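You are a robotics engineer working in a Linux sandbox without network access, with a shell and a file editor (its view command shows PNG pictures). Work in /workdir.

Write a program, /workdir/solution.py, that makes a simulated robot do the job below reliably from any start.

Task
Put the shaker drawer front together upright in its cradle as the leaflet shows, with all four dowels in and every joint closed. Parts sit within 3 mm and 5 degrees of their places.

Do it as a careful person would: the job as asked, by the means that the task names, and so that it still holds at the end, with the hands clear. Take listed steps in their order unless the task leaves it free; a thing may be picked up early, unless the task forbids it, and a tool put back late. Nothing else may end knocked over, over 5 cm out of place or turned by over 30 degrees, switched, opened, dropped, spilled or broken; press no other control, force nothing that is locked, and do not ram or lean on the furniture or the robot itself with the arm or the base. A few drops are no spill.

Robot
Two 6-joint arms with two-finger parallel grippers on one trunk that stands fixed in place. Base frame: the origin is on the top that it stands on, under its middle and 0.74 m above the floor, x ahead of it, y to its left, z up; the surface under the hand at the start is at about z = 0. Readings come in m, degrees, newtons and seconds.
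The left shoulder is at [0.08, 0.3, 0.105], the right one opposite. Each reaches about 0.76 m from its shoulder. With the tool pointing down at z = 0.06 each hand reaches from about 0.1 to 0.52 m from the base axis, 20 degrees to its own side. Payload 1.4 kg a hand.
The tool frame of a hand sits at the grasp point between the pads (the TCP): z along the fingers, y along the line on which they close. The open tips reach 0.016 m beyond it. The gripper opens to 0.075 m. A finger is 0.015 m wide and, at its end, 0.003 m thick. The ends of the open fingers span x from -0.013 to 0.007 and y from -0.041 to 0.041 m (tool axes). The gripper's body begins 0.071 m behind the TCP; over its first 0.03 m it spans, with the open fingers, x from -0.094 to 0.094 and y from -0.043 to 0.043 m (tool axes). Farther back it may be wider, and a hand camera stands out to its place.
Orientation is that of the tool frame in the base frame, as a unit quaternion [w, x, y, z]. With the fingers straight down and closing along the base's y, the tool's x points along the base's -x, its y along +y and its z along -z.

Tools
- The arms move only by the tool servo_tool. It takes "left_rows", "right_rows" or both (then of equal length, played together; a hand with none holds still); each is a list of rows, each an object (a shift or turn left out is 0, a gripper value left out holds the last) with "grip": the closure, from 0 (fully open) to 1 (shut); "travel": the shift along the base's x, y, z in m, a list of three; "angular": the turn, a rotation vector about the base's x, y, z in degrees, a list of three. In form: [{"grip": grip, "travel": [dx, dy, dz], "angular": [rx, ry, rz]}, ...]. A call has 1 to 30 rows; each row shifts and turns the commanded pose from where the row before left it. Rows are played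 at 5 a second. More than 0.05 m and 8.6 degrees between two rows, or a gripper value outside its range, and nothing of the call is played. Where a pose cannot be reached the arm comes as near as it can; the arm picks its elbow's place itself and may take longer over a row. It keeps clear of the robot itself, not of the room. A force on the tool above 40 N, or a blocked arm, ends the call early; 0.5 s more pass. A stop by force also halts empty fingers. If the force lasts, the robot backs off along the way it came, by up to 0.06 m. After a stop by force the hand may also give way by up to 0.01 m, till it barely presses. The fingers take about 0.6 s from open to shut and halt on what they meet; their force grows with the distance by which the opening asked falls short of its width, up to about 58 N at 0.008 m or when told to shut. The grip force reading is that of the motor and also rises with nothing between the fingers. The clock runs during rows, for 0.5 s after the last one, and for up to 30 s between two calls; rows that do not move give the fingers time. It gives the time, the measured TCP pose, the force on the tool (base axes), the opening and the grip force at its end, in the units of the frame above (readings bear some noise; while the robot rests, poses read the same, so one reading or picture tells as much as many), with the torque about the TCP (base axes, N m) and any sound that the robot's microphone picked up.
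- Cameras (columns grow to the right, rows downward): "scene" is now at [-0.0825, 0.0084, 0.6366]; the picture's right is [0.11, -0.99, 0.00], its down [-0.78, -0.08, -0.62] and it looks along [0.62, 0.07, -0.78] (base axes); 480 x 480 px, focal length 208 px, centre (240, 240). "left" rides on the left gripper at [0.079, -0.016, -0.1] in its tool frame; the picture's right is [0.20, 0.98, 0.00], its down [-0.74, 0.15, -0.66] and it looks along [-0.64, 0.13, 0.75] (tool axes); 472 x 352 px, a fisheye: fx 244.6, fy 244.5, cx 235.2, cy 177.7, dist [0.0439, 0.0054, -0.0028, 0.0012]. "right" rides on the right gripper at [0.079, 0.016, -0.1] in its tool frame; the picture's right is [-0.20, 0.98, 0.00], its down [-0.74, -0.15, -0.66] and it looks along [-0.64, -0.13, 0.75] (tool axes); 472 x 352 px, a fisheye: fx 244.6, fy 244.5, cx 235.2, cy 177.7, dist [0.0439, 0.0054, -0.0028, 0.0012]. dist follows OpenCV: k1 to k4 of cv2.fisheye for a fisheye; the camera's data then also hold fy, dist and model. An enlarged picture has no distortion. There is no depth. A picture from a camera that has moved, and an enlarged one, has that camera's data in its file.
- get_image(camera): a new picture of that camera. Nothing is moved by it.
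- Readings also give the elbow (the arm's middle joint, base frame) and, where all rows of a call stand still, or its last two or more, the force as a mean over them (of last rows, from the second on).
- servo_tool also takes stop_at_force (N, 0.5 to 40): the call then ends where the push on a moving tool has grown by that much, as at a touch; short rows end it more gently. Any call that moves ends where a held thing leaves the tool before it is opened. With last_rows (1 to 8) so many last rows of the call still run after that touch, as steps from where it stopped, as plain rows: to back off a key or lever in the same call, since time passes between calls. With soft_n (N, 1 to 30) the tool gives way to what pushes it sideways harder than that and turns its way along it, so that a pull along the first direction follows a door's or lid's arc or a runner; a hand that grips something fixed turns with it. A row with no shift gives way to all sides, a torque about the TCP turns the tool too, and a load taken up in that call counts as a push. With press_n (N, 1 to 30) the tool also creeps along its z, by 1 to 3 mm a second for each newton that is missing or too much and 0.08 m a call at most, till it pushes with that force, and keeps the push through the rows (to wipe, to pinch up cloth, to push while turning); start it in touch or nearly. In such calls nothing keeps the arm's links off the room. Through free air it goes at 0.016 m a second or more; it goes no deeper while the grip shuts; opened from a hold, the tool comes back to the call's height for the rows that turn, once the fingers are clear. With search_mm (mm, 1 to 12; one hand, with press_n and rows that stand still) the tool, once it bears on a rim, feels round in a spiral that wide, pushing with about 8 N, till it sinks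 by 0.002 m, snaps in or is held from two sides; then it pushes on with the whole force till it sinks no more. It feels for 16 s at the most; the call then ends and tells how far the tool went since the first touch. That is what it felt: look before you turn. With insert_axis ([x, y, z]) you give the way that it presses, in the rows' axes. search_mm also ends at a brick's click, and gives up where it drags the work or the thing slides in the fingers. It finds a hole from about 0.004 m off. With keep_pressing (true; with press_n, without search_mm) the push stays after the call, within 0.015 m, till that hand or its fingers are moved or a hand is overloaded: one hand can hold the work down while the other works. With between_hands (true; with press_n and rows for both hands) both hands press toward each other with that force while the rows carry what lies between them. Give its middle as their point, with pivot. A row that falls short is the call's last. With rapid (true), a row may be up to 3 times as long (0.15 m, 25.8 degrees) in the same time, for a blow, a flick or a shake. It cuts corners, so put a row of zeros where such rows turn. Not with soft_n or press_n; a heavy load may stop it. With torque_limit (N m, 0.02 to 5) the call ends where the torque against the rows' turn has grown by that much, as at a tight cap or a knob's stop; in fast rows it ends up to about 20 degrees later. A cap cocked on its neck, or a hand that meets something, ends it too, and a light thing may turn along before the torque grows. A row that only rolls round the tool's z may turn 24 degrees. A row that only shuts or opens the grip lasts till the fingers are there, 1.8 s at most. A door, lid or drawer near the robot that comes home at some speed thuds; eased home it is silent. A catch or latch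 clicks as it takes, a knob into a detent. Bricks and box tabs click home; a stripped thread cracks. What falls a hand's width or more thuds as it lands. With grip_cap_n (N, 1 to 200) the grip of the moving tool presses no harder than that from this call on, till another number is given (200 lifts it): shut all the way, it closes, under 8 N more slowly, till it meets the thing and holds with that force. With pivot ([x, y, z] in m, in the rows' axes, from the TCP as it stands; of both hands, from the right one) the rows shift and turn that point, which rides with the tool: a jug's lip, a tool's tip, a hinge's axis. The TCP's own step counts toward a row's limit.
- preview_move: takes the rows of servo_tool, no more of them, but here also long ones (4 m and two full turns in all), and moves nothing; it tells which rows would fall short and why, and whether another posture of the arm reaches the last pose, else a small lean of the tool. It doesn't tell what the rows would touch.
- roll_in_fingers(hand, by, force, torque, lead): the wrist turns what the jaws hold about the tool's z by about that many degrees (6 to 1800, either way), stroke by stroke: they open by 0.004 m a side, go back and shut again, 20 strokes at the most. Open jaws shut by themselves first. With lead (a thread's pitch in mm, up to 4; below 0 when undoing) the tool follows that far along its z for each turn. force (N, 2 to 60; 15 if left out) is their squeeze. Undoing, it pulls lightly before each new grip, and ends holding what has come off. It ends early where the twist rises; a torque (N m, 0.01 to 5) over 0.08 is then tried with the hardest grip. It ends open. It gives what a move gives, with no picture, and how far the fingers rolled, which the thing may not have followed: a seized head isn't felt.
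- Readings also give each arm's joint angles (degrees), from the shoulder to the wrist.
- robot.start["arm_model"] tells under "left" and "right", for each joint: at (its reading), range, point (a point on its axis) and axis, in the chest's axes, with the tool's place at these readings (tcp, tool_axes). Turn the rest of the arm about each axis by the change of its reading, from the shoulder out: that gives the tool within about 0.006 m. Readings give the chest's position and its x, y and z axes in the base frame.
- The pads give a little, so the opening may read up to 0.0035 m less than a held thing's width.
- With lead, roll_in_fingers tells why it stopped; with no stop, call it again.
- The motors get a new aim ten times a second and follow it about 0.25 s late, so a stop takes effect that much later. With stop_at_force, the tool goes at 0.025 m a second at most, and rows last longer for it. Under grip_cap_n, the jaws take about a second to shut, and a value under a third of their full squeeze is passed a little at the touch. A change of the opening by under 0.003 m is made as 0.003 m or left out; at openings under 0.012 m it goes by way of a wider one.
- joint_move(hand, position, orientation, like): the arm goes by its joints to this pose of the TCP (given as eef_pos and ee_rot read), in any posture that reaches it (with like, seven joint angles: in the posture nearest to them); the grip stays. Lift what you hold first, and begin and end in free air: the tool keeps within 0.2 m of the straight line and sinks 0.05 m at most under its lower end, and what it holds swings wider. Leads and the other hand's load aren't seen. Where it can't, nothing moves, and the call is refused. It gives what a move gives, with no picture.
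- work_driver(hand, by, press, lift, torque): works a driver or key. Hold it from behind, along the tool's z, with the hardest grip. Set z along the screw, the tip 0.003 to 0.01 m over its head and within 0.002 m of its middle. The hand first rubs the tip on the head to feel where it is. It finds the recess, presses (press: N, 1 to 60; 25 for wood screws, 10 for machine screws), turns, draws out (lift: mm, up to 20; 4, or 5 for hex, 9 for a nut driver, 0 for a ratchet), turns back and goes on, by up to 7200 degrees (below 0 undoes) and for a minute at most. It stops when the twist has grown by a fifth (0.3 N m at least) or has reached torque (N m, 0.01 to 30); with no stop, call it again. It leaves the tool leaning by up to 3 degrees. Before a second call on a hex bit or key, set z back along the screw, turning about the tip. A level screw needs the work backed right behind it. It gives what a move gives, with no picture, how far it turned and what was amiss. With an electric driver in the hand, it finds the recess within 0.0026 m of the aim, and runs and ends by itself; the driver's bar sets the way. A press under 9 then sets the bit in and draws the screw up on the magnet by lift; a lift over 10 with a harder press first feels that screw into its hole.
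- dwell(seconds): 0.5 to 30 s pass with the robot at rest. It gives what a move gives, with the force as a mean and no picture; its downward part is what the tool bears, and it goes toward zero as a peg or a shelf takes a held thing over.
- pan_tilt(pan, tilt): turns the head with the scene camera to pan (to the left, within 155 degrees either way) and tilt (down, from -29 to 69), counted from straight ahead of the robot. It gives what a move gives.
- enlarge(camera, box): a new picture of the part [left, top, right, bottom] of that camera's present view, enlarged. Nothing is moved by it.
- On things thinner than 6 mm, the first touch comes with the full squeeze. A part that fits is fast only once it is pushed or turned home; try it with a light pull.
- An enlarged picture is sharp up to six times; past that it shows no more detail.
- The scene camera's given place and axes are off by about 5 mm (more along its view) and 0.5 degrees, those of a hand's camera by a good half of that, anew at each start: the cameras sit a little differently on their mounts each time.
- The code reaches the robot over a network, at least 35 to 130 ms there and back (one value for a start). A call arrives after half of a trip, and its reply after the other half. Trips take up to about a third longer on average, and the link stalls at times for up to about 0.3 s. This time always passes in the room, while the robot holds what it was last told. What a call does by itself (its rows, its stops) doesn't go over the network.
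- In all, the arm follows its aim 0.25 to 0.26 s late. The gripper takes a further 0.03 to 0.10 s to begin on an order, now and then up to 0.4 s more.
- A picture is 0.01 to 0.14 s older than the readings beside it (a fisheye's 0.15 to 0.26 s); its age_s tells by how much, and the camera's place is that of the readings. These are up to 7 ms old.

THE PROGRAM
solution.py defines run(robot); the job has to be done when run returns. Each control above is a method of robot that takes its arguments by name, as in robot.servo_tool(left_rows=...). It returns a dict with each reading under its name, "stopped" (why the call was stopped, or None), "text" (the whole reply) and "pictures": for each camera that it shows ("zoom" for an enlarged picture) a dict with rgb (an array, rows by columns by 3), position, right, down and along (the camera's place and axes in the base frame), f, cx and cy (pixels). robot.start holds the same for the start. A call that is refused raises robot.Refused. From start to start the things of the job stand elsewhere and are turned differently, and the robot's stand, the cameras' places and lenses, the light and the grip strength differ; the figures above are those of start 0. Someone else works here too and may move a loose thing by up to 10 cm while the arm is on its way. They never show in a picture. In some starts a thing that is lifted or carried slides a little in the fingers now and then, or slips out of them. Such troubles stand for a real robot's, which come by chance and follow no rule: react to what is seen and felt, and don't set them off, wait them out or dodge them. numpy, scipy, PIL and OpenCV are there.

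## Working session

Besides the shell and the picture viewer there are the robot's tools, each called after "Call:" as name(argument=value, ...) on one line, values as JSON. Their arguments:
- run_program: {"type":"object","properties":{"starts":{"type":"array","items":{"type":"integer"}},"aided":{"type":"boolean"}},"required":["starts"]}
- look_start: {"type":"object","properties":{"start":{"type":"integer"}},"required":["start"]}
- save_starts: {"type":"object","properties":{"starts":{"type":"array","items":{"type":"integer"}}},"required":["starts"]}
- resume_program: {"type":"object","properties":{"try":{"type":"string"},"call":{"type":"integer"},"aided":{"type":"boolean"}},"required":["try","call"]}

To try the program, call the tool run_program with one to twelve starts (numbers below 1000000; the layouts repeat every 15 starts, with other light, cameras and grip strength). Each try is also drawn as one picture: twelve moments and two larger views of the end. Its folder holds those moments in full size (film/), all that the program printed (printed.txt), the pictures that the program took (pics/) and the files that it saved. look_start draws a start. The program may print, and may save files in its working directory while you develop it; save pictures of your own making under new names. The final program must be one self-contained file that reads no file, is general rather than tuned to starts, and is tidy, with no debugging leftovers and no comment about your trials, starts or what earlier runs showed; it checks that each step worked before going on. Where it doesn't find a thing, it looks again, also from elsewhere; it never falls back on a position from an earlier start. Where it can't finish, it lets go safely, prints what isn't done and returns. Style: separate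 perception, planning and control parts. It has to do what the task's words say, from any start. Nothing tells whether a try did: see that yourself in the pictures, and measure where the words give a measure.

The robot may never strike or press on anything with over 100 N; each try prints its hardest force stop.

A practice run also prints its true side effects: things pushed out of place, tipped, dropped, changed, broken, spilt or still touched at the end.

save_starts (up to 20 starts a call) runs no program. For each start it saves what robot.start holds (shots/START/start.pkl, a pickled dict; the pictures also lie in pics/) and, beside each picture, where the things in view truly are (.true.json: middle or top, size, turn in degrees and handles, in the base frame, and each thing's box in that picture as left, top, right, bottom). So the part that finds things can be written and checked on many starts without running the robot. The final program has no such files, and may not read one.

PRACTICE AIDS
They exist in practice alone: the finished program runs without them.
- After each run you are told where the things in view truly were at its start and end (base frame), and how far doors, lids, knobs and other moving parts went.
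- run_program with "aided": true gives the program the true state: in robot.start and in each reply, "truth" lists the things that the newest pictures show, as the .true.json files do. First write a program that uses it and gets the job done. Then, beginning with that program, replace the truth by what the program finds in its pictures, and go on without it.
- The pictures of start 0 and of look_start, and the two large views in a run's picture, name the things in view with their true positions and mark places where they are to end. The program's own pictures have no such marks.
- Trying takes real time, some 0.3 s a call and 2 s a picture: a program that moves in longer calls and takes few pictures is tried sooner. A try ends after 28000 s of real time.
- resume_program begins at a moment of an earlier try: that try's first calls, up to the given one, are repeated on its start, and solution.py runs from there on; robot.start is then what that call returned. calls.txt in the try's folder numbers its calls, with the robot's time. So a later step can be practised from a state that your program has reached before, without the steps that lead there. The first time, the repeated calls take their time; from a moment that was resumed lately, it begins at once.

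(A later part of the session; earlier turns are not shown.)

```bash
cd /workdir && cat src/f2_planner.py src/g_arms.py
```

```text
from f_plans import *
# ======================================================================================
# Planning: which arm takes which part how
# ======================================================================================

HAND_OVER = 2.5  # the costs of these detours, in the terms of `strain`
SLIDING = 2.0
STOPPING_SHORT = {45 * MM: 2.5, 70 * MM: 6.0, 90 * MM: 10.0}  # letting a part go this high up in its grooves
SLIDE_LIMITS = (38 * MM, 23 * DEG)  # how far from its own place a holder may be left
MEETING_SPACE = np.array([[0.12, -0.12, 0.16], [0.36, 0.12, 0.36]])


class Planner:
    """Weighs the ways in which the two arms can get a part from where it is to its slot."""

    def __init__(self, world, arms, bed):
        self.world, self.arms, self.bed = world, arms, bed
        self.fixtures = [Body("pole", POLE, Frame(shift(-0.1)))]
        self.random, self.whim = np.random.default_rng(0), 0.0

    def vary(self, costs):
        """With some whim, a plan that has failed is not made again in just the same way."""
        return costs + self.whim * self.random.random(np.shape(costs))

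    def free_arms(self):
        return [arm for arm in self.arms if arm.held is None]

    def other(self, arm):
        return self.arms[1 - self.arms.index(arm)]

    def obstacles(self, arm, without=(), other_arm=True):
        bodies = [thing for thing in self.world.things() if thing is not arm.held and thing not in without]
        bodies += self.other(arm).bodies()[0 if other_arm else -1:]
        return Obstacles(bodies + self.fixtures, self.world.table)

    def space(self, arm, without=()):
        return Space(arm.chain, arm.spheres(), self.obstacles(arm, without))

    def seat(self, slot):
        self.world.things()
        return slot.footing.axes(self.world.cradle, self.bed) @ slot.nominal

    def heights(self, slot, part):
        """How high the two ends of a part are above its seat."""
        seat, ends = self.seat(slot), ends_of(part.shape)
        return (transform(part.T, ends) - transform(seat, ends))[:, 2]

    def off_centre(self, slot, part):
        return abs((inverse(self.seat(slot)) @ part.T)[0, 3])

    def is_home(self, slot, leeway=0.0):
        is_centred = slot.shape is not MUNTIN or self.off_centre(slot, slot.part) < 2.2 * MM + leeway / 2
        return is_centred and self.heights(slot, slot.part).max() < slot.seat.home + leeway

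    def at_gate(self, slot, gate, above):
        """The pose of a part whose tips are this high over the mouths of a gate."""
        self.world.things()
        axes = gate.axes(self.world.cradle, self.bed)
        rise = np.mean(gate.mouths(self.world.cradle)[:, 2] - transform(axes, gate.points)[:, 2])
        return shift(z=rise) @ axes @ gate.offset(above) @ slot.nominal

    def holding_costs(self, arm, shape, poses, grasps, without=()):
        obstacles = self.obstacles(arm, without, False)
        return reach_costs(arm.chain, arm.camera.relative[:3, 3], obstacles, shape, poses, grasps)

    def pick_costs(self, arm, part, grasps):
        return self.holding_costs(arm, part.shape, [part.T, shift(z=PICK_LIFT) @ part.T], grasps, [part])

    def place_costs(self, arm, slot, grasps):
        first, last = slot.gates[0], slot.gates[-1]
        way_in = [self.at_gate(slot, first, slot.clear + 6 * MM), self.at_gate(slot, last, 0.0)]
        carried_parts = [other.held for other in self.arms]
        costs, flips = self.holding_costs(arm, slot.shape, [self.seat(slot)] + way_in, grasps, carried_parts)
        for height, extra in STOPPING_SHORT.items():
            if height < last.height and extra < costs.min() + 3:
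                poses = [shift(z=height) @ self.seat(slot)] + way_in
                short, short_flips = self.holding_costs(arm, slot.shape, poses, grasps, carried_parts)
                is_better = short + extra < costs
                costs[is_better], flips[is_better] = short[is_better] + extra, short_flips[is_better]
        return costs + [grasp.cost for grasp in grasps], flips

    def prospects(self, slot):
        """For each arm: the cost of placing with each grasp, and that of doing so after handing over."""
        direct = {arm: self.place_costs(arm, slot, GRASPS[slot.shape])[0] for arm in self.arms}
        return {arm: (direct[arm], HAND_OVER + min(direct[self.other(arm)].min(), HAND_OVER + direct[arm].min()))
                for arm in self.arms}

    @staticmethod
    def onward(prospect, grasps):
        direct, detour = prospect
        return np.minimum(direct, detour + 0.3 * np.array([grasp.cost for grasp in grasps]))

    def loose_parts(self, shape):
        return [part for part in self.world.parts
                if part.shape is shape and part.frame and part.support in [None] + self.world.holders]

    def pick(self, slot, prospects):
        """The cost, the arm, the part and the grasp of the best way to begin; None if there is none."""
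        grasps, options = GRASPS[slot.shape], []
        for arm, part in itertools.product(self.arms, self.loose_parts(slot.shape)):
            costs, flips = self.pick_costs(arm, part, grasps)
            costs = self.vary(costs + self.onward(prospects[arm], grasps)) + 5 * (part.seen < UNSEEN)
            best = costs.argmin()
            if np.isfinite(costs[best]):
                options.append((costs[best], arm, part, grasps[best].on(flips[best])))
        return min(options, key=lambda option: option[0], default=None)

    def repick(self, part, goal, without=()):
        """The arm and the grasp for moving a part from where it stands to a pose nearby; None if there is none."""
        grasps, options = GRASPS[part.shape], []
        poses = [part.T, goal, shift(z=PICK_LIFT / 2) @ part.T]
        for arm in self.free_arms():
            costs, flips = self.holding_costs(arm, part.shape, poses, grasps, [part, *without])
            costs = self.vary(costs + [grasp.cost for grasp in grasps])
            best = costs.argmin()
            if np.isfinite(costs[best]):
                options.append((costs[best], arm, grasps[best].on(flips[best])))
        return min(options, key=lambda option: option[0])[1:] if options else None

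    def pressing(self, point, force):
        """The arm, the tool's axes and the point of its shut fingers with which to press on a point, or None."""
        tilts, yaws = (a.ravel() * DEG for a in np.meshgrid(np.r_[-55:-5:5, 10:60:5], np.arange(0, 360, 10)))
        poses = np.tile(np.eye(4), (len(tilts), 1, 1))
        poses[:, :3, :3] = about(2, yaws) @ about(1, math.pi - tilts)
        tips = TIP_EDGES[(poses[:, 2, 0] > 0).astype(int)]
        poses[:, :3, 3] = point - np.einsum("nij,nj->ni", poses[:, :3, :3], tips)
        options = []
        for arm in self.free_arms():
            q = arm.chain.solve(np.array([shift(z=above * MM) @ poses for above in (0, 20)]))
            centres, radii = tool_spheres(0.0, arm.camera.relative[:3, 3])
            behind = centres[:, 2] < -5 * MM
            gaps = Space(arm.chain, (centres[behind], radii[behind]), self.obstacles(arm, (), False)).clearance(q[0])
            costs = self.vary(strain(arm.chain.margin(q).min(0), gaps) + (tilts / (30 * DEG)) ** 2 + q[0, :, 4] ** 2)
            for i in np.flatnonzero(np.isfinite(costs)):
                urged = q[0, i] + arm.chain.force_torques(q[0, i], -force * UP, tips[i]) / STIFFNESS
                options.append((costs[i] + strain(arm.chain.margin(urged) + 3 * DEG), arm, poses[i, :3, :3], tips[i]))
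        best = min(options, key=lambda option: option[0], default=[math.inf])
        return best[1:] if np.isfinite(best[0]) else None

    def lookout(self, arm, spot):
        """A posture, high over the table, in which the hand's camera looks at a spot; None if there is none."""
        q = self.random.uniform(arm.chain.low + 8 * DEG, arm.chain.high - 8 * DEG, (20000, 6))
        tools = arm.chain.forward(q)
        cameras = tools @ arm.camera.relative
        misses = np.linalg.norm(cameras[:, :3, 3] + 0.35 * cameras[:, :3, 2] - spot, axis=1) + 0.1 * cameras[:, 2, 2]
        q = q[np.argsort(misses + (arm.chain.margin(q) < 5 * DEG) + (tools[:, 2, 3] < 0.2))[:40]]
        return next(iter(q[self.space(arm).clearance(q) > 30 * MM]), None)

    def resting_place(self, arm):
        """A pose of the tool in which its load lies low, just over a free part of the table; None if there is none."""
        table, space = self.world.table, self.space(arm)
        load = transform(arm.held.frame.relative, arm.held.shape.corners)
        poses = arm.chain.forward(self.random.uniform(arm.chain.low, arm.chain.high, (100000, 6)))
        poses = poses[(poses[:, 2, 2] < -0.5) & (poses[:, 0, 3] > 0.1)]
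        corners = placed(poses, load)
        poses[:, 2, 3] += 3 * MM - corners[..., 2].min(1)
        inland = np.minimum(corners[..., :2] - table[0], table[1] - corners[..., :2]).min((1, 2))
        fit = np.flatnonzero((inland > 0.08) & (arm.chain.margin(arm.chain.solve(poses)) > 8 * DEG))
        poses = poses[fit[np.argsort(np.ptp(corners[fit, :, 2], axis=1))[:1500]]]
        if not len(poses):
            return None
        is_free = space.clearance(arm.chain.solve(poses)) > 1 * MM
        space.obstacles.table = None
        room = np.minimum(space.clearance(arm.chain.solve(poses)), 25 * MM) * is_free
        return poses[room.argmax()] if room.max() > 10 * MM else None

    def better_place(self, holder, prospects):
        """Where near its home a holder lets its parts be taken best, one for each of the prospects.

        None if no place is worth the sliding."""
        parts = self.world.contents(holder)
        grasps = GRASPS[parts[0].shape]
        onward = [{arm: self.onward(prospect[arm], grasps) for arm in self.arms} for prospect in prospects]

        def cost_at(T):
            costs = np.full((len(parts), len(onward)), 30.0)
            for (row, part), arm in itertools.product(enumerate(parts), self.arms):
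                at = T @ part.frame.relative
                picking = reach_costs(arm.chain, None, None, part.shape, [at, shift(z=PICK_LIFT) @ at], grasps)[0]
                costs[row] = np.minimum(costs[row], [(picking + rest[arm]).min() for rest in onward])
            return min(costs[order, range(len(order))].sum() for order in itertools.permutations(range(len(parts))))

        reach, swing = SLIDE_LIMITS
        others = Obstacles([thing for thing in self.world.things() if thing is not holder and thing not in parts]
                           + [arm.bodies()[-1] for arm in self.arms])
        rim, options = holder.shape.skin(0.015), [(cost_at(holder.T) - SLIDING, None)]
        shifts = [(0, 0)] + [share * reach * np.array([math.cos(a), math.sin(a)])
                             for share in (0.5, 1.0) for a in np.arange(0, 360, 30) * DEG]
        for (x, y), yaw in itertools.product(shifts, np.linspace(-swing, swing, 7)):
            T = shift(x, y) @ holder.home @ turn(z=yaw)
            gaps = others.gaps(placed(np.array([blend(holder.T, T, share) for share in (0, 0.5, 1)]), rim), 0.0)
            if gaps[1:].min() > min(gaps[0], 12 * MM):
                options.append((cost_at(T) + 0.4 * (math.hypot(x, y) / reach) ** 2 + 0.4 * (yaw / swing) ** 2, T))
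        return min(options, key=lambda option: option[0])[1]

    def meeting(self, giver, costs):
        """A posture in which the giver can hand its part over, and the grasp, cheap by `costs`, to take it with."""
        taker, part = self.other(giver), giver.held
        options = self._second_grasps(giver, costs)
        poses = np.tile(np.eye(4), (20000, 1, 1))
        poses[:, :3, :3] = Rotation.random(len(poses), random_state=0).as_matrix()
        poses[:, :3, 3] = self.random.uniform(*MEETING_SPACE, (len(poses), 3))
        poses = poses @ inverse(part.frame.relative)
        backs = np.array([shift(z=-back) for back in (0, BACK_OFF, 1.5 * BACK_OFF)])
        giving = giver.chain.solve(poses @ backs[:2, None])
        chosen = np.flatnonzero(giver.chain.margin(giving).min(0) > 10 * DEG)
        space = Space(giver.chain, giver.spheres(), self.obstacles(giver, (), False))
        chosen = chosen[space.clearance(giving[0, chosen]) > 30 * MM]
        if not options or not len(chosen):
            return None
        giving, poses = giving[:, chosen], poses[chosen]
        targets = (poses @ part.frame.relative)[:, None] @ np.array([grasp.T for grasp in options])
        taking = taker.chain.solve(targets @ backs[:, None, None])
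        total = (strain(taker.chain.margin(taking).min(0)) + [grasp.cost for grasp in options]
                 + (strain(giver.chain.margin(giving).min(0)) + poses[:, 2, 2] + 5 * poses[:, 2, 3])[:, None]
                 + targets[..., 2, 2])
        bodies = [thing for thing in self.world.things() if thing is not part] + self.fixtures + giver.bodies()[-1:]
        spheres = tool_spheres(FULL_OPENING, taker.camera.relative[:3, 3])
        for row, column in zip(*np.unravel_index(np.argsort(total, axis=None)[:300], total.shape)):
            obstacles = Obstacles(bodies + link_bodies(giver.chain, giving[0, row]), self.world.table)
            if np.isfinite(total[row, column]) and Space(taker.chain, spheres, obstacles).clearance(
                    taking[:, row, column]).min() > 25 * MM:
                return giving[0, row], options[column]
        return None

    def _second_grasps(self, giver, costs):
        """Grasps, with their costs, for which the giver's fingers leave room."""
        part = giver.held
        grasps = [Grasp(flip @ grasp.T, grasp.width, cost) for cost, grasp in zip(costs, GRASPS[part.shape])
                  if cost < costs.min() + 6 for flip in SYMMETRIES[part.shape]]
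        grasps = [grasps[i] for i in self.random.permutation(len(grasps))[:1200]]
        if not grasps:
            return []
        gripper = Obstacles(gripper_bodies(Frame(np.eye(4)), giver.opening + FINGER_ROOM))
        centres, radii = tool_spheres(grasps[0].width + FINGER_ROOM, self.other(giver).camera.relative[:3, 3])
        poses = part.frame.relative @ np.array([grasp.T for grasp in grasps])
        apart = [poses] + [moved for back in (BACK_OFF / 2, BACK_OFF)
                           for moved in (poses @ shift(z=-back), shift(z=back) @ poses)]
        gaps = np.min([gripper.gaps(placed(moved, centres), radii) for moved in apart], axis=0)
        for grasp, crowding in zip(grasps, strain(np.inf, gaps / 2)):
            grasp.cost += crowding
        return sorted((grasp for grasp in grasps if np.isfinite(grasp.cost)), key=lambda grasp: grasp.cost)[:60]
from f2_planner import *
# ======================================================================================
# Control: the arms
# ======================================================================================

BLOCKED = 9.0  # an upward force, in N, that the joints' friction does not explain
ROW_SHIFT, ROW_TURN = 48 * MM, 8.3 * DEG  # the most that one row may hold
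LONGEST_LEAD = 130 * MM  # an arm that trails its command by much more is stopped as blocked, and springs back


class Setback(Exception):
    """A step did not go as planned and has to be taken up again."""


class Stopped(Setback):
    """The robot ended a move early."""


class Dropped(Setback):
    """A part has left the fingers."""

    def __init__(self, part):
        super().__init__(f"a {part.name} slipped out of the fingers")
        self.part = part


def read_pose(reply, hand):
    w, x, y, z = reply[hand + "_ee_rot"]
    return pose(Rotation.from_quat([x, y, z, w]).as_matrix(), reply[hand + "_eef_pos"])


class Arm:
    """One arm: its readings, the pose that it was last told, where it truly is and what it holds."""

    def __init__(self, robot, hand):
        start = robot.start
        self.robot, self.hand, self.lead = robot, hand, np.zeros(6)
        self.held, self.held_width, self.is_shut = None, 0.0, False
        nominal = Chain(start["arm_model"][hand], np.array(start["chest position"]))
        self.aim = read_pose(start, hand)
        self.tool = ToolPlacement(nominal, nominal.solve(self.aim))
        self.lens = Picture(start["pictures"][hand])
        self.camera = Placement(inverse(self.aim) @ self.lens.given, spread(2.8, 0.3), spread(0.01, 0.003), self.tool)
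        self.lens.frame = self.camera
        self._absorb(start)

    @property
    def chain(self):
        return self.tool.chain

    @property
    def T(self):
        return self.tool.predict()

    def posture(self):
        return self.tool.q + self.tool.joint_errors(self.tool.q)

    def _absorb(self, reply):
        self.read = read_pose(reply, self.hand)
        self.tool.moved_to(self.tool.nominal.solve(self.read))
        self.opening, self.force = reply[self.hand + "_grip_width"], np.array(reply[self.hand + "_force"])

    def bodies(self):
        """The arm as bodies; the first two are its fingers and the last is its foot."""
        self.tool.predict()
        foot = Body("foot", ARM_FOOT, Frame(pose(None, self.chain.base * [1, 1, 0])))
        return gripper_bodies(self.tool, self.opening) + link_bodies(self.chain, self.posture()) + [foot]

    def spheres(self):
        """Spheres that cover the gripper and its load, in the tool's axes."""
        centres, radii = tool_spheres(self.opening, self.camera.relative[:3, 3])
        if self.held is None:
            return centres, radii
        load = transform(self.held.frame.relative, self.held.shape.skin(0.015))
        return np.vstack([centres, load]), np.r_[radii, np.full(len(load), 1 * MM)]

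    def play(self, aims, grip=None, still_rows=3):
        """Tells the arm these poses, in the terms of its readings, one a row, and lets it come to rest."""
        poses = [self.aim]
        for aim in list(aims) + [aims[-1]] * still_rows:
            start, step = poses[-1], step_between(poses[-1], aim)
            count = 1 + int(max(np.linalg.norm(step[:3]) / ROW_SHIFT, np.linalg.norm(step[3:]) / ROW_TURN))
            poses += [nudged(start, step * k / count) for k in range(1, count)] + [aim]
        for first in range(0, len(poses) - 1, 30):
            self._play_call(poses[first:first + 31], {} if grip is None else {"grip": grip})

    def _play_call(self, poses, grip):
        rows = [{"travel": (after[:3, 3] - before[:3, 3]).tolist(),
                 "angular": np.degrees(rotation_vector(after[:3, :3] @ before[:3, :3].T)).tolist(), **grip}
                for before, after in zip(poses, poses[1:])]
        try:
            reply = self.robot.servo_tool(**{self.hand + "_rows": rows})
        except self.robot.Refused as refusal:
            raise Stopped(f"the {self.hand} arm refused a move: {refusal}") from refusal
        self._absorb(reply)
        self.aim = poses[-1]
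        if reply["stopped"]:
            self.aim, self.tool.push = self.read, 0.0
        if self.held and self.opening < self.held_width - 2.5 * MM:
            part, self.held = self.held, None
            raise Dropped(part)
        if reply["stopped"]:
            raise Stopped(f"the {self.hand} arm was stopped: {reply['stopped']}")

    def told(self):
        return self.tool.nominal.solve(self.aim)

    def note_lead(self):
        """Notes how far the command is ahead of the joints now that the tool is in free air."""
        self.lead = self.told() - self.tool.q

    def follow(self, route, pace=1.0):
        """Runs through joint readings, evenly and with a gentle start and end."""
        nominal = self.tool.nominal
        q = np.vstack([joint_line(a, b, 1 * DEG) for a, b in zip([self.told(), *route], route)])
        poses = nominal.forward(q)
        turns = np.linalg.norm(rotation_vector(poses[:-1, :3, :3].transpose(0, 2, 1) @ poses[1:, :3, :3]), axis=1)
        shifts = np.linalg.norm(np.diff(poses[:, :3, 3], axis=0), axis=1)
        joints = np.abs(np.diff(q, axis=0)).max(1)
        lengths = np.r_[0, np.cumsum(np.maximum.reduce([shifts / 0.035, turns / (6.5 * DEG), joints / (7 * DEG)]))]
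        count = math.ceil(lengths[-1] / pace) + 2
        speeds = np.minimum(np.minimum(np.arange(count), np.arange(count)[::-1]) + 1.0, 3.0)
        stations = np.cumsum(speeds) / speeds.sum() * lengths[-1]
        self.play(nominal.forward(np.stack([np.interp(stations, lengths, joint) for joint in q.T], 1)))

    def readings_at(self, T):
        return self.tool.readings_for(self.chain.solve(T))

    def glide(self, T, pace=0.3):
        """Moves the tool along a straight line, with the command as far ahead of the joints as it is now."""
        start, lead = self.T, self.told() - self.tool.q
        count = 1 + int(np.linalg.norm(T[:3, 3] - start[:3, 3]) / (10 * MM))
        poses = [eased(self.chain, blend(start, T, k / count)) for k in range(1, count + 1)]
        self.follow([self.readings_at(between) + lead for between in poses], pace)

    def withdraw(self, way, pace=0.2):
        """Shifts the tool by this much, and makes up for what the joints' friction has held back."""
        goal = pose(None, way) @ self.T
        for _ in range(3):
            if (goal[:3, 3] - self.T[:3, 3]) @ unit(way) > 4 * MM:
                self.glide(goal, pace)

    @contextlib.contextmanager
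    def ready_to_withdraw(self, way):
        """Gets the tool clear by this shift if what is done meanwhile goes wrong."""
        try:
            yield
        except Exception:
            self.bear_down([self.T], 0.0)
            if self.is_shut and self.held is None:
                self.open_to(self.opening + FINGER_ROOM)
            self.withdraw(way)
            raise

    def is_blocked(self):
        return self.force[2] > BLOCKED

    def misses(self, T, points):
        """How far points, given in the tool's axes, are from where they are with the tool at T."""
        return transform(self.T, points) - transform(T, points)

    def steer(self, T, points=np.zeros((1, 3)), tolerance=0.3 * MM, tries=6):
        """Urges the joints through their friction until the points stand as they do with the tool at T.

        Small errors of height and lean are left alone, as undoing them would turn the friction round."""
        for attempt in range(tries + 1):
            misses, pivot = self.misses(T, points), transform(self.T, points.mean(0))
            step, twist = -misses.mean(0), rotation_vector(T[:3, :3] @ self.T[:3, :3].T)
            step[2] *= abs(step[2]) > 1.5 * MM
            twist[:2] *= np.linalg.norm(twist[:2]) > 0.6 * DEG
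            miss = np.linalg.norm(misses[:, :2], axis=1).max()
            if self.is_blocked():
                return
            if attempt == tries or (miss < tolerance and not step[2] and not twist[:2].any()):
                return self.note_lead()
            self.glide(pose(rotation(twist), pivot + step) @ pose(None, -pivot) @ self.T)

    def pushing(self, T, force, point=(0.0, 0.0, 0.0)):
        """How far each joint is to be told beyond its place for a point of the tool to push with a force."""
        return self.chain.force_torques(self.readings_at(T), force, point) / STIFFNESS

    def bear_down(self, poses, force, pace=0.25, point=(0.0, 0.0, 0.0)):
        """Goes through the tool poses with the lead that it had in free air, pushing down with this force, in N,
        or with as much of it as the soft joints allow."""
        for force in np.linspace(force, 0.0, 30):
            route = [self.readings_at(T) + self.lead + self.pushing(T, -force * UP, point) for T in poses]
            if np.linalg.norm((self.tool.nominal.forward(route[-1]) - self.read)[:3, 3]) < LONGEST_LEAD:
                break
        self.tool.loosen(abs(force - self.tool.push) / 10)
        self.tool.push = force
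        with contextlib.suppress(Stopped):
            self.follow(route, pace)

    def rock(self, T, points, force):
        """Keeps up the push at T while two points of the tool are pushed to and fro, out of step with each other."""
        steady = self.readings_at(T) + self.lead + self.pushing(T, -self.tool.push * UP)
        beats = np.arange(27)[:, None]
        swell = np.minimum(1.0, np.minimum(beats + 1, beats[::-1]) / 5)
        q = steady + swell * sum(np.sin(2 * math.pi * beats / period) * self.pushing(T, force, point)
                                 for point, period in zip(points, (9, 13)))
        with contextlib.suppress(Stopped):
            self.play(self.tool.nominal.forward(q))

    def open_to(self, width):
        self.held, self.is_shut = None, False
        self.play([self.aim], 1 - min(width / FULL_OPENING, 1.0))

    def shut(self):
        self.is_shut = True
        self.play([self.aim], 1.0, 4)

    def grasp(self, known):
        """How the part is held now, at the cost of the most similar of the known grasps."""
        T = inverse(self.held.frame.relative)
        differences = SYMMETRIES[self.held.shape][:, None] @ np.array([grasp.T for grasp in known]) - T
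        nearest = np.linalg.norm(differences * [1, 1, 1, 30], axis=(2, 3)).min(0).argmin()
        return Grasp(T, known[nearest].width, known[nearest].cost)

    def take(self, part):
        part.ride_on(self)
        self.held, self.held_width = part, self.opening
        self.tool.loosen(0.7)
```

```bash
cd /workdir && cat src/h_eyes.py; cat dev/harness.py; cat dev/sol_main.py; cat build.py
```

```text
from g_arms import *
# ======================================================================================
# Control: taking pictures and bringing what is known up to date
# ======================================================================================

FOUND = 0.3  # the least merit of a search result that is followed up
UNCHECKED = 0.35  # counts as the share that was seen of such a result, until a picture shows enough of it
LYING = turn(x=math.pi / 2)
ATTITUDES = {LEAFLET: [shift(z=132 * MM) @ turn(x=-30 * DEG)],
             RAIL: [shift(z=25 * MM), shift(z=9.5 * MM) @ LYING],
             STILE: [shift(z=9.5 * MM) @ LYING, shift(z=25 * MM) @ turn(y=math.pi / 2)],
             MUNTIN: [shift(z=9.5 * MM) @ LYING, shift(z=20 * MM) @ turn(y=math.pi / 2)],
             PANEL: [shift(z=2.9 * MM) @ LYING],
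             DOWEL: [shift(z=4.76 * MM) @ LYING]}


def around(spot, radius):
    return spot + radius * np.vstack([np.eye(3), -np.eye(3)])


class Eyes:
    """The three cameras."""

    def __init__(self, robot, world, arms):
        self.robot, self.world, self.arms = robot, world, arms
        head = Picture(robot.start["pictures"]["scene"])
        head.frame = Placement(head.given, spread((5, 5, 8), 0.5), spread(0.03, 0.003))
        self.lenses = {"scene": head, **{arm.hand: arm.lens for arm in arms}}

    def sighting(self, pictures):
        return Sighting(self.world, [body for arm in self.arms for body in arm.bodies()], pictures)

    def _enlarged(self, camera, box):
        return self.robot.enlarge(camera=camera, box=[int(v) for v in box])["pictures"]["zoom"]

    def close_ups(self, camera, groups):
        """An enlarged picture around each group of points that is in view."""
        lens, pictures = self.lenses[camera], []
        size = np.array([lens.width, lens.height])
        for pixels in map(lens.project, groups):
            if lens.contains(pixels).any():
                low, high = np.maximum(pixels.min(0), 0), np.minimum(pixels.max(0), size)
                half = int(np.clip((high - low).max() / 2 + 3, 40, 110))
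                middle = np.clip((low + high) / 2, half, size - half).astype(int)
                pictures.append(Picture(self._enlarged(camera, np.r_[middle - half, middle + half]), lens.frame))
        return pictures

    def overview(self):
        """A sharp picture of the whole table from the head."""
        wide, lens = self.robot.get_image(camera="scene")["pictures"]["scene"], self.lenses["scene"]
        size = lens.width // 3
        top = np.clip(lens.project(np.array([0.7, 0.0, 0.15]))[1] - 10, 0, size)
        tiles = [self._enlarged("scene", (x, y, x + size, y + size))
                 for y in (top, top + size) for x in (0, size, 2 * size)]
        return Picture(mosaic(wide, tiles, 3), lens.frame)

    def survey(self):
        """Measures everything from the head, and searches the table for what is not where it should be."""
        world, pictures = self.world, [self.overview()]
        if world.table is None:
            world.set_table(TableMap(pictures[0]).table)
        if world.things():
            work = world.contents(world.cradle)
            groups = [thing.corners() for thing in world.things() if thing.seen < WELL_SEEN and thing not in work]
            groups += [around(transform(world.cradle.T, (e * 0.1, 0.0, 0.1)), 0.11) for e in SIDES if work]
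            pictures += self.close_ups("scene", groups)
            for part in work:
                part.seen = 1.0
            sighting = self.sighting(pictures)
            sighting.fit(sighting.things, (6, 4, 3, 2))
            sighting.settle()
        self.search("scene", pictures, world.misplaced())

    def search(self, camera, pictures, sought):
        """Searches the table for things in the first of the pictures. Returns those that were not found."""
        if not sought:
            return []
        world, table = self.world, TableMap(pictures[0], self.world.table)
        for thing in world.things():
            if shows(pictures[0], thing) and (thing.support or thing) not in sought:
                table.explain(thing.shape, thing.T)
        before = {thing: dict(vars(thing)) for thing in sought}
        needed = {thing: WELL_SEEN if thing.frame else UNCHECKED * (thing in world.parts) for thing in sought}
        fresh = [thing for thing in sought if self._find(table, thing)]
        if not fresh:
            return sought
        close_ups = self.close_ups(camera, [thing.corners() for thing in fresh if thing in world.parts])
        sighting = self.sighting(pictures + close_ups)
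        sighting.fit([thing for thing in sighting.things if thing.support is None], (20, 14, 9, 6))
        for thing in fresh:
            if thing in world.holders + world.parts:
                sighting.search_near(thing)
        sighting.fit(sighting.things, (4, 3, 2))
        for thing in fresh:
            thing.frame.put(thing.T)
        for part in world.parts:
            if part in fresh or part.support in fresh:
                sighting.tell_side(part)
        sighting.fit(sighting.things, (3, 2))
        sighting.settle()
        found = [thing for thing in fresh if thing.seen >= needed[thing]]
        for thing in fresh:
            if thing not in found:
                vars(thing).update(before[thing])
            elif not before[thing]["frame"] or np.linalg.norm((thing.T - before[thing]["frame"].T)[:3, 3]) > 10 * MM:
                thing.home = thing.T
        return [thing for thing in sought if thing not in found]

    def _find(self, table, thing):
        """Stands a thing, with all that rests in it, where the picture shows its like. Tells whether it does."""
        parts = self.world.contents(thing)
        usual_places = [at for *_, at in CONTENTS.get(thing.shape, ())]
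        places = [part.frame.relative for part in parts] if thing.frame else usual_places
        contents = [(part.shape, at) for part, at in zip(parts, places) if part.shape is not DOWEL]
        yaw = heading(thing.T) if thing.frame and thing.shape is not LEAFLET else -math.pi / 2
        swing = 50 * DEG if thing.shape is LEAFLET else math.pi / 2
        T, merit = max((table.find(thing.shape, attitude, contents, (yaw - swing, yaw + swing))
                        for attitude in ATTITUDES.get(thing.shape, [np.eye(4)])), key=lambda result: result[1])
        if merit < FOUND:
            return False
        thing.stand(T)
        thing.seen = UNCHECKED
        table.explain(thing.shape, T)
        for part, at in zip(parts, places):
            if part.frame is None:
                part.rest_in(thing, at)
            table.explain(part.shape, T @ at)
        return True

    def look(self, arm, spots=(), sought=(), from_head=True):
        """Measures the hand, its load and the things in its view.

        The spots get enlarged pictures. The load and the sought things may have moved, and are searched for."""
        wide = Picture(self.robot.get_image(camera=arm.hand)["pictures"][arm.hand], arm.camera)
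        sighting, unsure = self.sighting([wide]), [arm.held] * bool(arm.held) + list(sought)
        is_mount_unsure = arm.held is None and np.diag(arm.camera.covariance)[:3].min() > (1 * MM) ** 2
        fingers = [body for body in sighting.scene
                   if is_mount_unsure and body.name == "finger" and body.frame is arm.tool]
        still = [thing for thing in sighting.things
                 if thing not in unsure or thing.support not in (self.world.cradle, arm)]
        self._line_up(arm, sighting, still)
        sighting.fit(still + fingers, (14, 9, 6, 4, 3))
        groups = [around(spot, 0.03) for spot in spots]
        sighting.pictures += self.close_ups(arm.hand, groups)
        if from_head:
            corners = np.vstack([np.zeros((0, 3))] + [thing.corners() for thing in unsure])
            groups = [np.vstack([group, corners[np.linalg.norm(corners - spot, axis=1) < 0.19]])
                      for spot, group in zip(spots, groups)]
            sighting.pictures += self.close_ups("scene", groups or [thing.corners() for thing in sought])
        if len(sighting.pictures) > 1:
            sighting.fit(still + fingers, (6, 4))
        for thing in unsure:
            sighting.search_near(thing)
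        sighting.fit(sighting.things + fingers, (4, 3, 2))
        if len(spots):
            sighting.search_tool(arm.tool, sighting.things + fingers)
        sighting.settle(fingers)
        return sighting

    @staticmethod
    def _line_up(arm, sighting, still):
        """Turns the tool, with all that rides on it, so that the still things lie roughly right in its picture."""
        wide = sighting.pictures[0]
        middle, offset = best_shift(wide, [thing for thing in still if shows(wide, thing)], sighting.scene, 44)
        seen, expected = wide.rays(np.array([middle + offset, middle]))
        eye = arm.camera.T[:3, 3]
        arm.tool.T = pose(None, eye) @ pose(rotation(np.cross(seen, expected))) @ pose(None, -eye) @ arm.tool.T
        for frame in [arm.camera] + ([arm.held.frame] if arm.held else []):
            frame.ride()
"""dev only: counts calls, saves states for resuming, draws the fits"""
import sys,os,io,json,pickle,time,glob,traceback,importlib
sys.path[:0]=['/workdir/dev','/workdir/src','/workdir']
import numpy as np, cv2
import i_job as J, d_world as W, a_geometry as A, h_eyes as E, g_arms as GA
from viz import draw
from mont import mont
np.set_printoptions(precision=1,suppress=True,linewidth=200)
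SHAPES={n:v for m in (A,J) for n,v in vars(m).items() if isinstance(v,A.Shape)}
NAMES={id(v):n for n,v in SHAPES.items()}
class Enough(BaseException): pass
class Robot:
    def __init__(s,robot,n=0): s.r=robot; s.n=n; s.start=robot.start; s.Refused=getattr(robot,'Refused',Exception); s.log=[]; s.last=None; s.pics=0
    def __getattr__(s,name):
        if name.startswith('_'): raise AttributeError(name)
        def f(**kw):
            if s.n>=CUR.get('limit',10**9): raise Enough()
            r=getattr(s.r,name)(**kw); s.n+=1; s.pics+=name in ('get_image','enlarge')
            s.log.append((s.n,name,kw,{k:v for k,v in r.items() if k!='pictures'}))
            if 'clock' in r: s.last=r
            if name=='get_image': s.truth=list(r.get('truth') or [])
            if name=='enlarge': s.truth=getattr(s,'truth',[])+list(r.get('truth') or [])
            if r.get('stopped'): print(f'  [{s.n}] STOP',r['stopped'])
            snd=[l for l in r.get('text','').split('\n') if 'sound' in l or 'heard' in l]
            if snd: print(f'  [{s.n}]',snd)
            return r
        return f
class P(pickle.Pickler):
    def persistent_id(s,o):
        if isinstance(o,Robot): return 'robot'
        if isinstance(o,A.Shape): return NAMES.get(id(o))
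class U(pickle.Unpickler):
    def persistent_load(s,k): return s.robot if k=='robot' else SHAPES[k]
def dump(o,f):
    with open(f,'wb') as h: P(h).dump(o)
def load(f,robot=None):
    u=U(open(f,'rb')); u.robot=robot; return u.load()
CUR={}
A.lean=lambda T: np.arccos(np.clip(T[2,2],-1,1))
def mark(name):
    r=CUR['robot']; dump(CUR['job'],f'state_{r.n}.pkl'); print(f'@{r.n} {name}')
def wrap(cls,name,before=None,after=None):
    f=getattr(cls,name)
    def g(self,*a,**k):
        if before: before(self,*a,**k)
        r=f(self,*a,**k)
        if after: after(self,r,*a,**k)
        return r
    setattr(cls,name,g)
U6=A.STEP_UNITS; MM=A.MM; DEG=A.DEG
def say(f,tag,gate):
    print(tag,(f.offsets(gate)/MM).ravel(),'h',f.planner.heights(f.slot,f.part)/MM,'lean',A.step_between(f.planner.seat(f.slot),f.part.T)[3:]/DEG,'F',f.arm.force)
def offs(job,slot):
    job.world.things(); return A.step_between(job.world.cradle.T@slot.nominal,slot.part.T)/U6
def truth_note(things):
    tr=CUR['robot'].__dict__.get('truth') or []; job=CUR.get('job')
    def err(t):
        c=[np.array(x['centre']) for x in tr if t.name in x['name'] and 'holder' not in x['name'] and 'centre' in x]
        if not c: return None
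        d=min((t.T[:3,3]-x for x in c),key=np.linalg.norm); return d if np.linalg.norm(d)<.04 else None
    held=[t for t in things if isinstance(t.support,GA.Arm)]; bed=[t for t in things if t.shape is J.RAIL and isinstance(t.frame,W.Seating)]
    if not held or not bed or err(held[0]) is None: return ''
    if err(bed[0]) is not None: CUR['bed']=err(bed[0])
    return f' ERR {(err(held[0])-CUR.get("bed",0))/MM}'
def install(robot,cfg):
    CUR['robot']=robot; os.makedirs('fits',exist_ok=True); CUR['cal']=[]
    acc=W.Sighting.accept; os.makedirs('looks',exist_ok=True)
    def save(self,arm,*a,**k): dump((CUR['job'],arm,a,k,CUR["robot"].pics),f'looks/{CUR["robot"].n:04d}.pkl')
    if not cfg.get('replay'):
        wrap(E.Eyes,'look',save); wrap(E.Eyes,'survey',lambda s:save(s,None))
        wrap(J.Job,'take_stock',lambda s:mark('stock'),lambda s,r:print('stock',' '.join(f'{sl.name[-5:]}{offs(s,sl)}' for sl in [x for x in s.slots if x.part][-3:])))
    def accept(self):
        fit=self.last; s=''
        for fr in fit.frames:
            if isinstance(fr,W.ToolPlacement):
                d=A.step_between(fr.pose_at(fr.q),fr.T); s+=f' tool {np.linalg.norm(d[:3])*1000:.1f}mm {np.degrees(np.linalg.norm(d[3:])):.2f}°'
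        acc(self); s+=''.join(f' ?{t.name}:{t.seen:.2f}' for t in self.things if t.seen<W.WELL_SEEN)
        bodies=list(dict.fromkeys(o.body for o in fit.outlines))
        s+=' | '+' '.join(f'{b.name[:3]}{"*" if isinstance(getattr(b,"support",0),GA.Arm) else ""}:{fit.support(b)[0]:.2f}/{fit.support(b)[1]}' for b in bodies if fit.support(b)[1]>8)
        s+=truth_note(self.things)
        if cfg.get('verbose',1): print(f'  [{CUR["robot"].n}] fit'+s)
        ims=[draw(p,fit.outlines,1.5 if p.width<600 else 1 if p.width<1000 else .5,f'{CUR["robot"].n}') for p,_ in fit.views]
        mont(ims,f'fits/{CUR["robot"].n:04d}.jpg',min(len(ims),3))
    W.Sighting.accept=accept
    sn=W.Sighting.search_near
    def search_near(self,t):
        b=t.frame.relative; r=sn(self,t); d=A.step_between(b,t.frame.relative)/U6
        if r and np.abs(d).max()>1: print('  moved',t.name,d)
        return r
    W.Sighting.search_near=search_near
    wrap(E.Eyes,'search',None,lambda s,r,c,p,sought:sought and print('search',c,[t.name for t in sought],'not found',[t.name for t in r]))
    def traced(name):
        f=getattr(J.Job,name)
        def g(self):
            try: return f(self)
            except J.Setback: raise
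            except Exception: print('ERROR',traceback.format_exc()[-1500:]); raise
        setattr(J.Job,name,g)
    traced('take_stock'); traced('advance')
    F=J.Fitting
    wrap(F,'look',None,lambda s,r,g:say(s,'look',g)); wrap(F,'steer',None,lambda s,r,g,*a:say(s,'steer',g)); wrap(F,'rise',None,lambda s,r,g,h,p:say(s,'up' if h>0 else 'down',g))
    wrap(F,'hop',lambda s,g,a:print('hop',s.slot.gates.index(g),g.tries)); wrap(F,'finish',lambda s:print(f'@{CUR["robot"].n} entered'),lambda s,r:print('left',offs(CUR['job'],s.slot)))
    wrap(F,'lowest',None,lambda s,r:print('lowest',r))
    wrap(GA.Arm,'bear_down',None,lambda s,r,p,f,*a:f>1 and print(f'push {f} F',s.force,'off',(s.T[:3,3]-p[-1][:3,3])/MM)); wrap(GA.Arm,'rock',lambda *a:print('rock'))
    wrap(GA.Arm,'shut',None,lambda s,r,*a:print('shut',s.opening,s.force,robot.last[s.hand+'_gripper_force']))
    wrap(J.Planner,'pick',None,lambda s,r,sl,p:r and print('==',sl.name,r[1].hand,round(r[0],2),r[3].T[:3,3]/MM,round(A.lean(r[3].T)/DEG),r[3].width))
    wrap(J.Planner,'pressing',None,lambda s,r,*a:print('press',r and (r[0].hand,round(180-A.lean(r[1])/DEG),r[2]/MM)))
    wrap(J.Job,'press',None,lambda s,r,sl:print('pressed',offs(s,sl),s.planner.heights(sl,sl.part)/MM))
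    wrap(J.Hands,'hand_over',lambda s,g,c:print(f'@{CUR["robot"].n} hand over from',g.hand))
    wrap(J.Hands,'slide',lambda s,h,T:print('slide',A.step_between(h.T,T)/U6),lambda s,r,h,T:print('slid',A.step_between(h.home,h.T)/U6))
    wrap(J.Hands,'look_around',lambda s,l:l and print('look around',[t.name for t in l]))
def migrate(job): return job
def is_start(raw,S):
    s=pickle.load(open(f'/workdir/shots/{S}/start.pkl','rb'))
    return np.array_equal(s['pictures']['scene']['position'],raw.start['pictures']['scene']['position']) if 'scene' in raw.start['pictures'] else False
def session(raw,body):
    cfg=json.load(open('/workdir/dev/cfg.json')); t=time.time()
    if cfg.get('resume') and raw.start.get('clock')!=0:
        n=int(cfg['resume'].split('_')[-1][:-4]); robot=Robot(raw,n); job=load(cfg['resume'],robot); fresh=False; migrate(job)
    else:
        robot=Robot(raw); job=J.Job(robot); fresh=True
    CUR['job']=job; install(robot,cfg); CUR['limit']=cfg.get('limit',10**9)
    for S,n in cfg.get('limits',{}).items():
        if is_start(raw,S): CUR['limit']=n
    try: body(job,fresh,cfg)
    except Enough: print('call limit')
    except Exception: print(traceback.format_exc()[-1200:])
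    finally:
        pickle.dump((robot.log,CUR['cal']),open('log.pkl','wb')); mark('end'); print(f'{time.time()-t:.0f} s real')
import sys; sys.path[:0]=['/workdir/dev','/workdir/src']
import harness as H, drills
def body(job,fresh,cfg):
    drills.install(job.eyes.robot,cfg)
    if not fresh: job.hands.raise_arms=lambda:None
    job.work(); job.wind_up()
    print('RESULT',list(job.faults()),'setbacks',job.setbacks,'mendings',[s.mendings for s in job.slots],'tries',[[g.tries for g in s.gates] for s in job.slots])
def run(robot): H.session(robot,body)
"""Concatenates src/*.py into final.py"""
import re
ORDER='a_geometry b_edges c_search d_world e_space f_plans f2_planner g_arms h_eyes i_job'.split()
parts=[re.sub(r'^from \w+ import \*\n','',open(f'/workdir/src/{n}.py').read()).strip('\n') for n in ORDER]
open('/workdir/final.py','w').write('\n\n\n'.join(parts)+'\n')
```

```bash
cd /workdir && sed -n 1,125p src/b_edges.py; cat dev/dropset.py; cat dev/sol_drop.py; cat dev/drills.py
```

```text
from a_geometry import *
# ======================================================================================
# Perception: pictures, and fitting the drawings to the edges in them
# ======================================================================================

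# A tint is log red/green, log blue/green and, with little weight, log brightness. These are the
# tints of each material's upright and level faces, less that of the table.
TINTS = {"table": ((0.0, 0.0, -0.08), (0.0, 0.0, 0.0)),
         "wood": ((0.28, -0.17, 0.0), (0.21, -0.05, 0.12)),
         "brown": ((0.38, -0.18, -0.14), (0.38, -0.13, -0.03)),
         "dowel": ((0.51, -0.37, -0.06), (0.38, -0.18, 0.08)),
         "panel": ((0.18, 0.06, -0.04), (0.17, 0.06, 0.05)),
         "paper": ((0.16, 0.06, 0.06), (0.16, 0.06, 0.11)),
         "robot": ((0.17, 0.08, -0.2), (0.17, 0.08, -0.15)),
         "room": ((0.17, 0.06, 0.03), (0.17, 0.06, 0.03))}
MATERIALS = list(TINTS)
TINT_TABLE = np.array(list(TINTS.values()))
CLEAR_CUT = 0.09  # the least change of tint by which an edge is known from a shadow
TABLE, PAPER, ROBOT, ROOM = (MATERIALS.index(name) for name in ("table", "paper", "robot", "room"))


class Frame:
    """A pose that a fit may change."""

    def __init__(self, T):
        self.T = np.array(T)


class Body:
    """A shape that rides on a frame."""

    def __init__(self, name, shape, frame, offset=None):
        self.name, self.shape, self.frame = name, shape, frame
        self.offset = np.eye(4) if offset is None else offset

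    @property
    def T(self):
        return self.frame.T @ self.offset

    def corners(self):
        return transform(self.T, self.shape.corners)


class Picture:
    """An image with its lens model; `frame` is the pose of the camera that took it."""

    def __init__(self, data, frame=None):
        self.rgb = np.asarray(data["rgb"])
        self.height, self.width = self.rgb.shape[:2]
        self.focal = np.array([data["f"], data.get("fy", data["f"])], float)
        self.fisheye = np.array(data["dist"], float) if data.get("model") == "fisheye" else None
        self.centre = np.array([data["cx"], data["cy"]], float)
        axes = np.array([data["right"], data["down"], data["along"]], float).T
        self.given = pose(Rotation.from_matrix(axes).as_matrix(), data["position"])
        self.frame = frame or Frame(self.given)
        self._smoothed = {}

    def _bend(self, angle):
        return angle * np.polyval(np.r_[self.fisheye[::-1], 1.0], angle ** 2)

    def pixels(self, local):
        """Pixel coordinates of points in the camera's own axes."""
        if self.fisheye is None:
            return self.centre + self.focal * local[..., :2] / np.maximum(local[..., 2:], 1e-4)
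        across = np.maximum(np.linalg.norm(local[..., :2], axis=-1, keepdims=True), 1e-9)
        return self.centre + self.focal * local[..., :2] / across * self._bend(np.arctan2(across, local[..., 2:]))

    def project(self, points):
        return self.pixels(transform(inverse(self.frame.T), points))

    def rays(self, pixels):
        """Unit directions, in the world's axes, that the pixels look along."""
        xy = (pixels - self.centre) / self.focal
        if self.fisheye is None:
            local = unit(np.c_[xy, np.ones(len(xy))])
        else:
            bent = np.maximum(np.linalg.norm(xy, axis=1, keepdims=True), 1e-9)
            angle = bent.copy()
            for _ in range(6):
                angle *= bent / self._bend(angle)
            local = np.c_[xy / bent * np.sin(angle), np.cos(angle)]
        return local @ self.frame.T[:3, :3].T

    def contains(self, pixels, border=0.0):
        return np.all((pixels > border) & (pixels < np.array([self.width, self.height]) - border), axis=-1)

    def colours(self, pixels, blur=0.7):
        """Smoothed colour at the pixels (any leading shape)."""
        if blur not in self._smoothed:
            self._smoothed[blur] = cv2.GaussianBlur(self.rgb.astype(np.float32), (0, 0), blur)
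        at = (pixels - 0.5).astype(np.float32)
        at = at.reshape(len(at), -1, 2)
        found = cv2.remap(self._smoothed[blur], at[..., 0], at[..., 1], cv2.INTER_CUBIC,
                          borderMode=cv2.BORDER_REPLICATE)
        return np.maximum(found, 0).reshape(pixels.shape[:-1] + (3,))


def tint_of(colours):
    logs = np.log(colours + 6.0)
    return np.stack([logs[..., 0] - logs[..., 1], logs[..., 2] - logs[..., 1], 0.2 * logs[..., 1]], -1)


def cast(origin, directions, bodies):
    """What each ray meets first: distance, material, surface normal and index of the body."""
    count = len(directions)
    distance, material, owner = np.full(count, 9.0), np.full(count, ROOM), np.full(count, -1)
    normal = np.tile(UP, (count, 1))
    for index, body in enumerate(bodies):
        T = body.T
        start, along = transform(inverse(T), origin), directions @ T[:3, :3]
        for solid in body.shape.solids:
            to_centre = solid.centre - start
            near = np.flatnonzero(to_centre @ to_centre - (along @ to_centre) ** 2 < solid.radius ** 2)
            if not len(near):
                continue
            slope = along[near] @ solid.planes[:, :3].T
            slope[np.abs(slope) < 1e-12] = 1e-12
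            reach = -(solid.planes[:, :3] @ start + solid.planes[:, 3]) / slope
            entering = np.where(slope < 0, reach, -np.inf)
            face, enter = entering.argmax(1), entering.max(1)
            hit = (enter < np.where(slope > 0, reach, np.inf).min(1)) & (enter > 0) & (enter < distance[near])
            rays = near[hit]
            distance[rays], material[rays], owner[rays] = enter[hit], MATERIALS.index(solid.material), index
            normal[rays] = solid.planes[face[hit], :3] @ T[:3, :3].T
    return distance, material, normal, owner
import harness as H, glob, pickle, numpy as np, cv2
from i_job import *
def samples(runs='032'):
    for run in sorted(glob.glob(f'/workdir/runs/{runs}_*')):
        ks=sorted(int(f.split('_')[-1][:-4]) for f in glob.glob(run+'/drop_*.pkl'))
        for i,k in enumerate(ks): yield run,k,(ks[i-1] if i else None)
def over(run,k): return pickle.load(open(f'{run}/over_{k}.pkl','rb'))
def truth(run,k,name): return [t for t in pickle.load(open(f'{run}/truth_{k}.pkl','rb')) if name in t['name'] and 'holder' not in t['name']]
def fallen(run,k,prev,job,part,at):
    now=truth(run,k,part.name); old=[t['centre'] for t in truth(run,prev,part.name)] if prev is not None else [p.T[:3,3] for p in job.world.things() if p.shape is part.shape]
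    return max(now,key=lambda t:min([np.linalg.norm(np.subtract(t['centre'],o)) for o in old]+[9]))
"""dev only (aided): lets go of each part on its way and records where it lands"""
import sys; sys.path[:0]=['/workdir/dev','/workdir/src']
import harness as H, pickle, numpy as np, itertools
import i_job as J
from i_job import *
def body(job,fresh,cfg):
    robot=job.eyes.robot; w,pl,hands=job.world,job.planner,job.hands
    rng=np.random.default_rng(int(abs(robot.start['left_eef_pos'][0])*1e4+abs(robot.start['right_eef_pos'][2])*1e8))
    asm=Slot.assembly; Slot.assembly=lambda s: asm(s) if s.part else w.cradle.T
    hands.raise_arms(); job.take_stock(); job.fit(job.slots[0]); job.take_stock()
    order=[job.slots[i] for i in (1,2,8,9,5,3,4,6,7,10)]
    for k,slot in enumerate(order):
        try:
            prospects=pl.prospects(slot); option=pl.pick(slot,prospects)
            if option is None: print('no option',slot.name); continue
            _,arm,part,grasp=option; job.origin=part.frame,part.support
            hands.pick(arm,part,grasp)
            if slot.shape is DOWEL and k==1:
                before=part.frame.relative; arm.shut(FULL_SQUEEZE); job.eyes.look(arm,[part.T[:3,3]]); print('firm',step_between(before,part.frame.relative)/STEP_UNITS)
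            costs,flips=pl.place_costs(arm,slot,[arm.grasp(GRASPS[slot.shape])]); part.frame.redefine(inverse(flips[0]))
            T=shift(z=.04)@pl.at_gate(slot,slot.gates[0],slot.clear)@inverse(part.frame.relative)
            goal=arm.chain.solve(eased(arm.chain,T)) if np.isfinite(costs[0]) else PARKED
            route=PathFinder(pl.space(arm),arm.posture(),goal,BERTH,pl.random).find()
            q=np.vstack([joint_line(a,b,DEG) for a,b in zip(route,route[1:])]); share=rng.uniform(0,1)**1.3; q=q[:max(2,int(len(q)*share))]
            play=arm.play; aims=[]; arm.play=lambda a,*b,**c: aims.extend(a); arm.follow([arm.tool.readings_for(x) for x in q[::5]]+[arm.tool.readings_for(q[-1])]); del arm.play
            arm.held=None; arm.is_shut=False; opening=1-(arm.opening+.016)/.075
            poses=[arm.aim]+aims+[aims[-1]]*3
            rows=[{"travel":(b[:3,3]-a[:3,3]).tolist(),"angular":np.degrees(rotation_vector(b[:3,:3]@a[:3,:3].T)).tolist(),"grip":opening if i>=len(aims)-3 else 1.0} for i,(a,b) in enumerate(zip(poses,poses[1:]))]
            cut=max(0,len(rows)-28)
            for chunk in (rows[:cut],rows[cut:]):
                if chunk: r=robot.servo_tool(**{arm.hand+'_rows':chunk}); arm._absorb(r)
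            arm.aim=arm.read if r['stopped'] else poses[-1]
            at=part.frame.predict(); part.frame=part.support=None; part.seen=0.
            robot.dwell(seconds=2); near=robot.get_image(camera=arm.hand); H.dump((job,arm,part,at,near['pictures'],near.get('truth')),f'near_{k}.pkl')
            hands.park(arm)
            n=robot.n; H.dump((job,part,at,robot.pics),f'drop_{k}.pkl')
            r=robot.get_image(camera='scene'); pickle.dump(r['truth'],open(f'truth_{k}.pkl','wb'))
            print('DROP',k,slot.name,f'share {share:.2f} from',(at[:3,3]*1000).round(),[(t['centre'],t['tilt']) for t in r['truth'] if part.name in t['name'] and 'holder' not in t['name']])
            p=job.eyes.overview(); pickle.dump((p.rgb,p.focal,p.centre),open(f'over_{k}.pkl','wb'))
            w.everything.remove(part); w.parts.remove(part)
        except Setback as e:
            print('setback',e)
            for a in job.arms:
                if a.held: p=a.held; a.open_to(.06); w.everything.remove(p); w.parts.remove(p)
                hands.park(a)
def run(robot): H.session(robot,body)
"""dev only: practice of the recovery code. 'lay' puts a picked part down gently and forgets it; 'shift' makes the belief of a loose thing wrong."""
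import pickle, numpy as np, harness as H
import i_job as J
from i_job import *
def install(robot,cfg):
    here=robot.start['left_eef_pos']+robot.start['right_eef_pos']; todo=None
    for S,drills in cfg.get('drills',{}).items():
        s=pickle.load(open(f'/workdir/shots/{S}/start.pkl','rb'))
        if np.allclose(list(s['left_eef_pos'])+list(s['right_eef_pos']),list(here),atol=2e-4): todo={k:list(v) for k,v in drills.items()}; rng=np.random.default_rng(int(S))
    print('drills',todo)
    if not todo: return
    fetch=J.Job.fetch
    def drilled(job,slot,prospects):
        if slot.name in todo.get('shift',[]):
            todo['shift'].remove(slot.name); part=job.planner.pick(slot,prospects)[2]; loose=part.support or part; w=job.world
            others=Obstacles([t for t in w.things() if t is not loose and t.support is not loose]+[a.bodies()[-1] for a in job.arms]); was=loose.T.copy()
            for _ in range(300):
                a=rng.uniform(0,6.28); r=rng.uniform(.04,.1); T=shift(r*np.cos(a),r*np.sin(a))@about_point(was[:3,3],turn(z=rng.uniform(-.25,.25)))@was
                if others.gaps(transform(T,loose.shape.skin(.01))[None],0.)[0]>12*MM:
                    loose.frame.relative=T; w.things(); o=job.planner.pick(slot,prospects)
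                    if o and (o[2].support or o[2]) is loose and o[0]<14: break
            else: T=was
            loose.frame.relative=T; loose.home=T; w.things(); print('DRILL shift',loose.name,(T-was)[:2,3]/MM)
        fetch(job,slot,prospects)
        if slot.name in todo.get('lay',[]):
            todo['lay'].remove(slot.name); print('DRILL lay'); job.hands.set_down(job.carrier()); job.setbacks-=1
            raise Setback('laid down as a drill')
    J.Job.fetch=drilled
```

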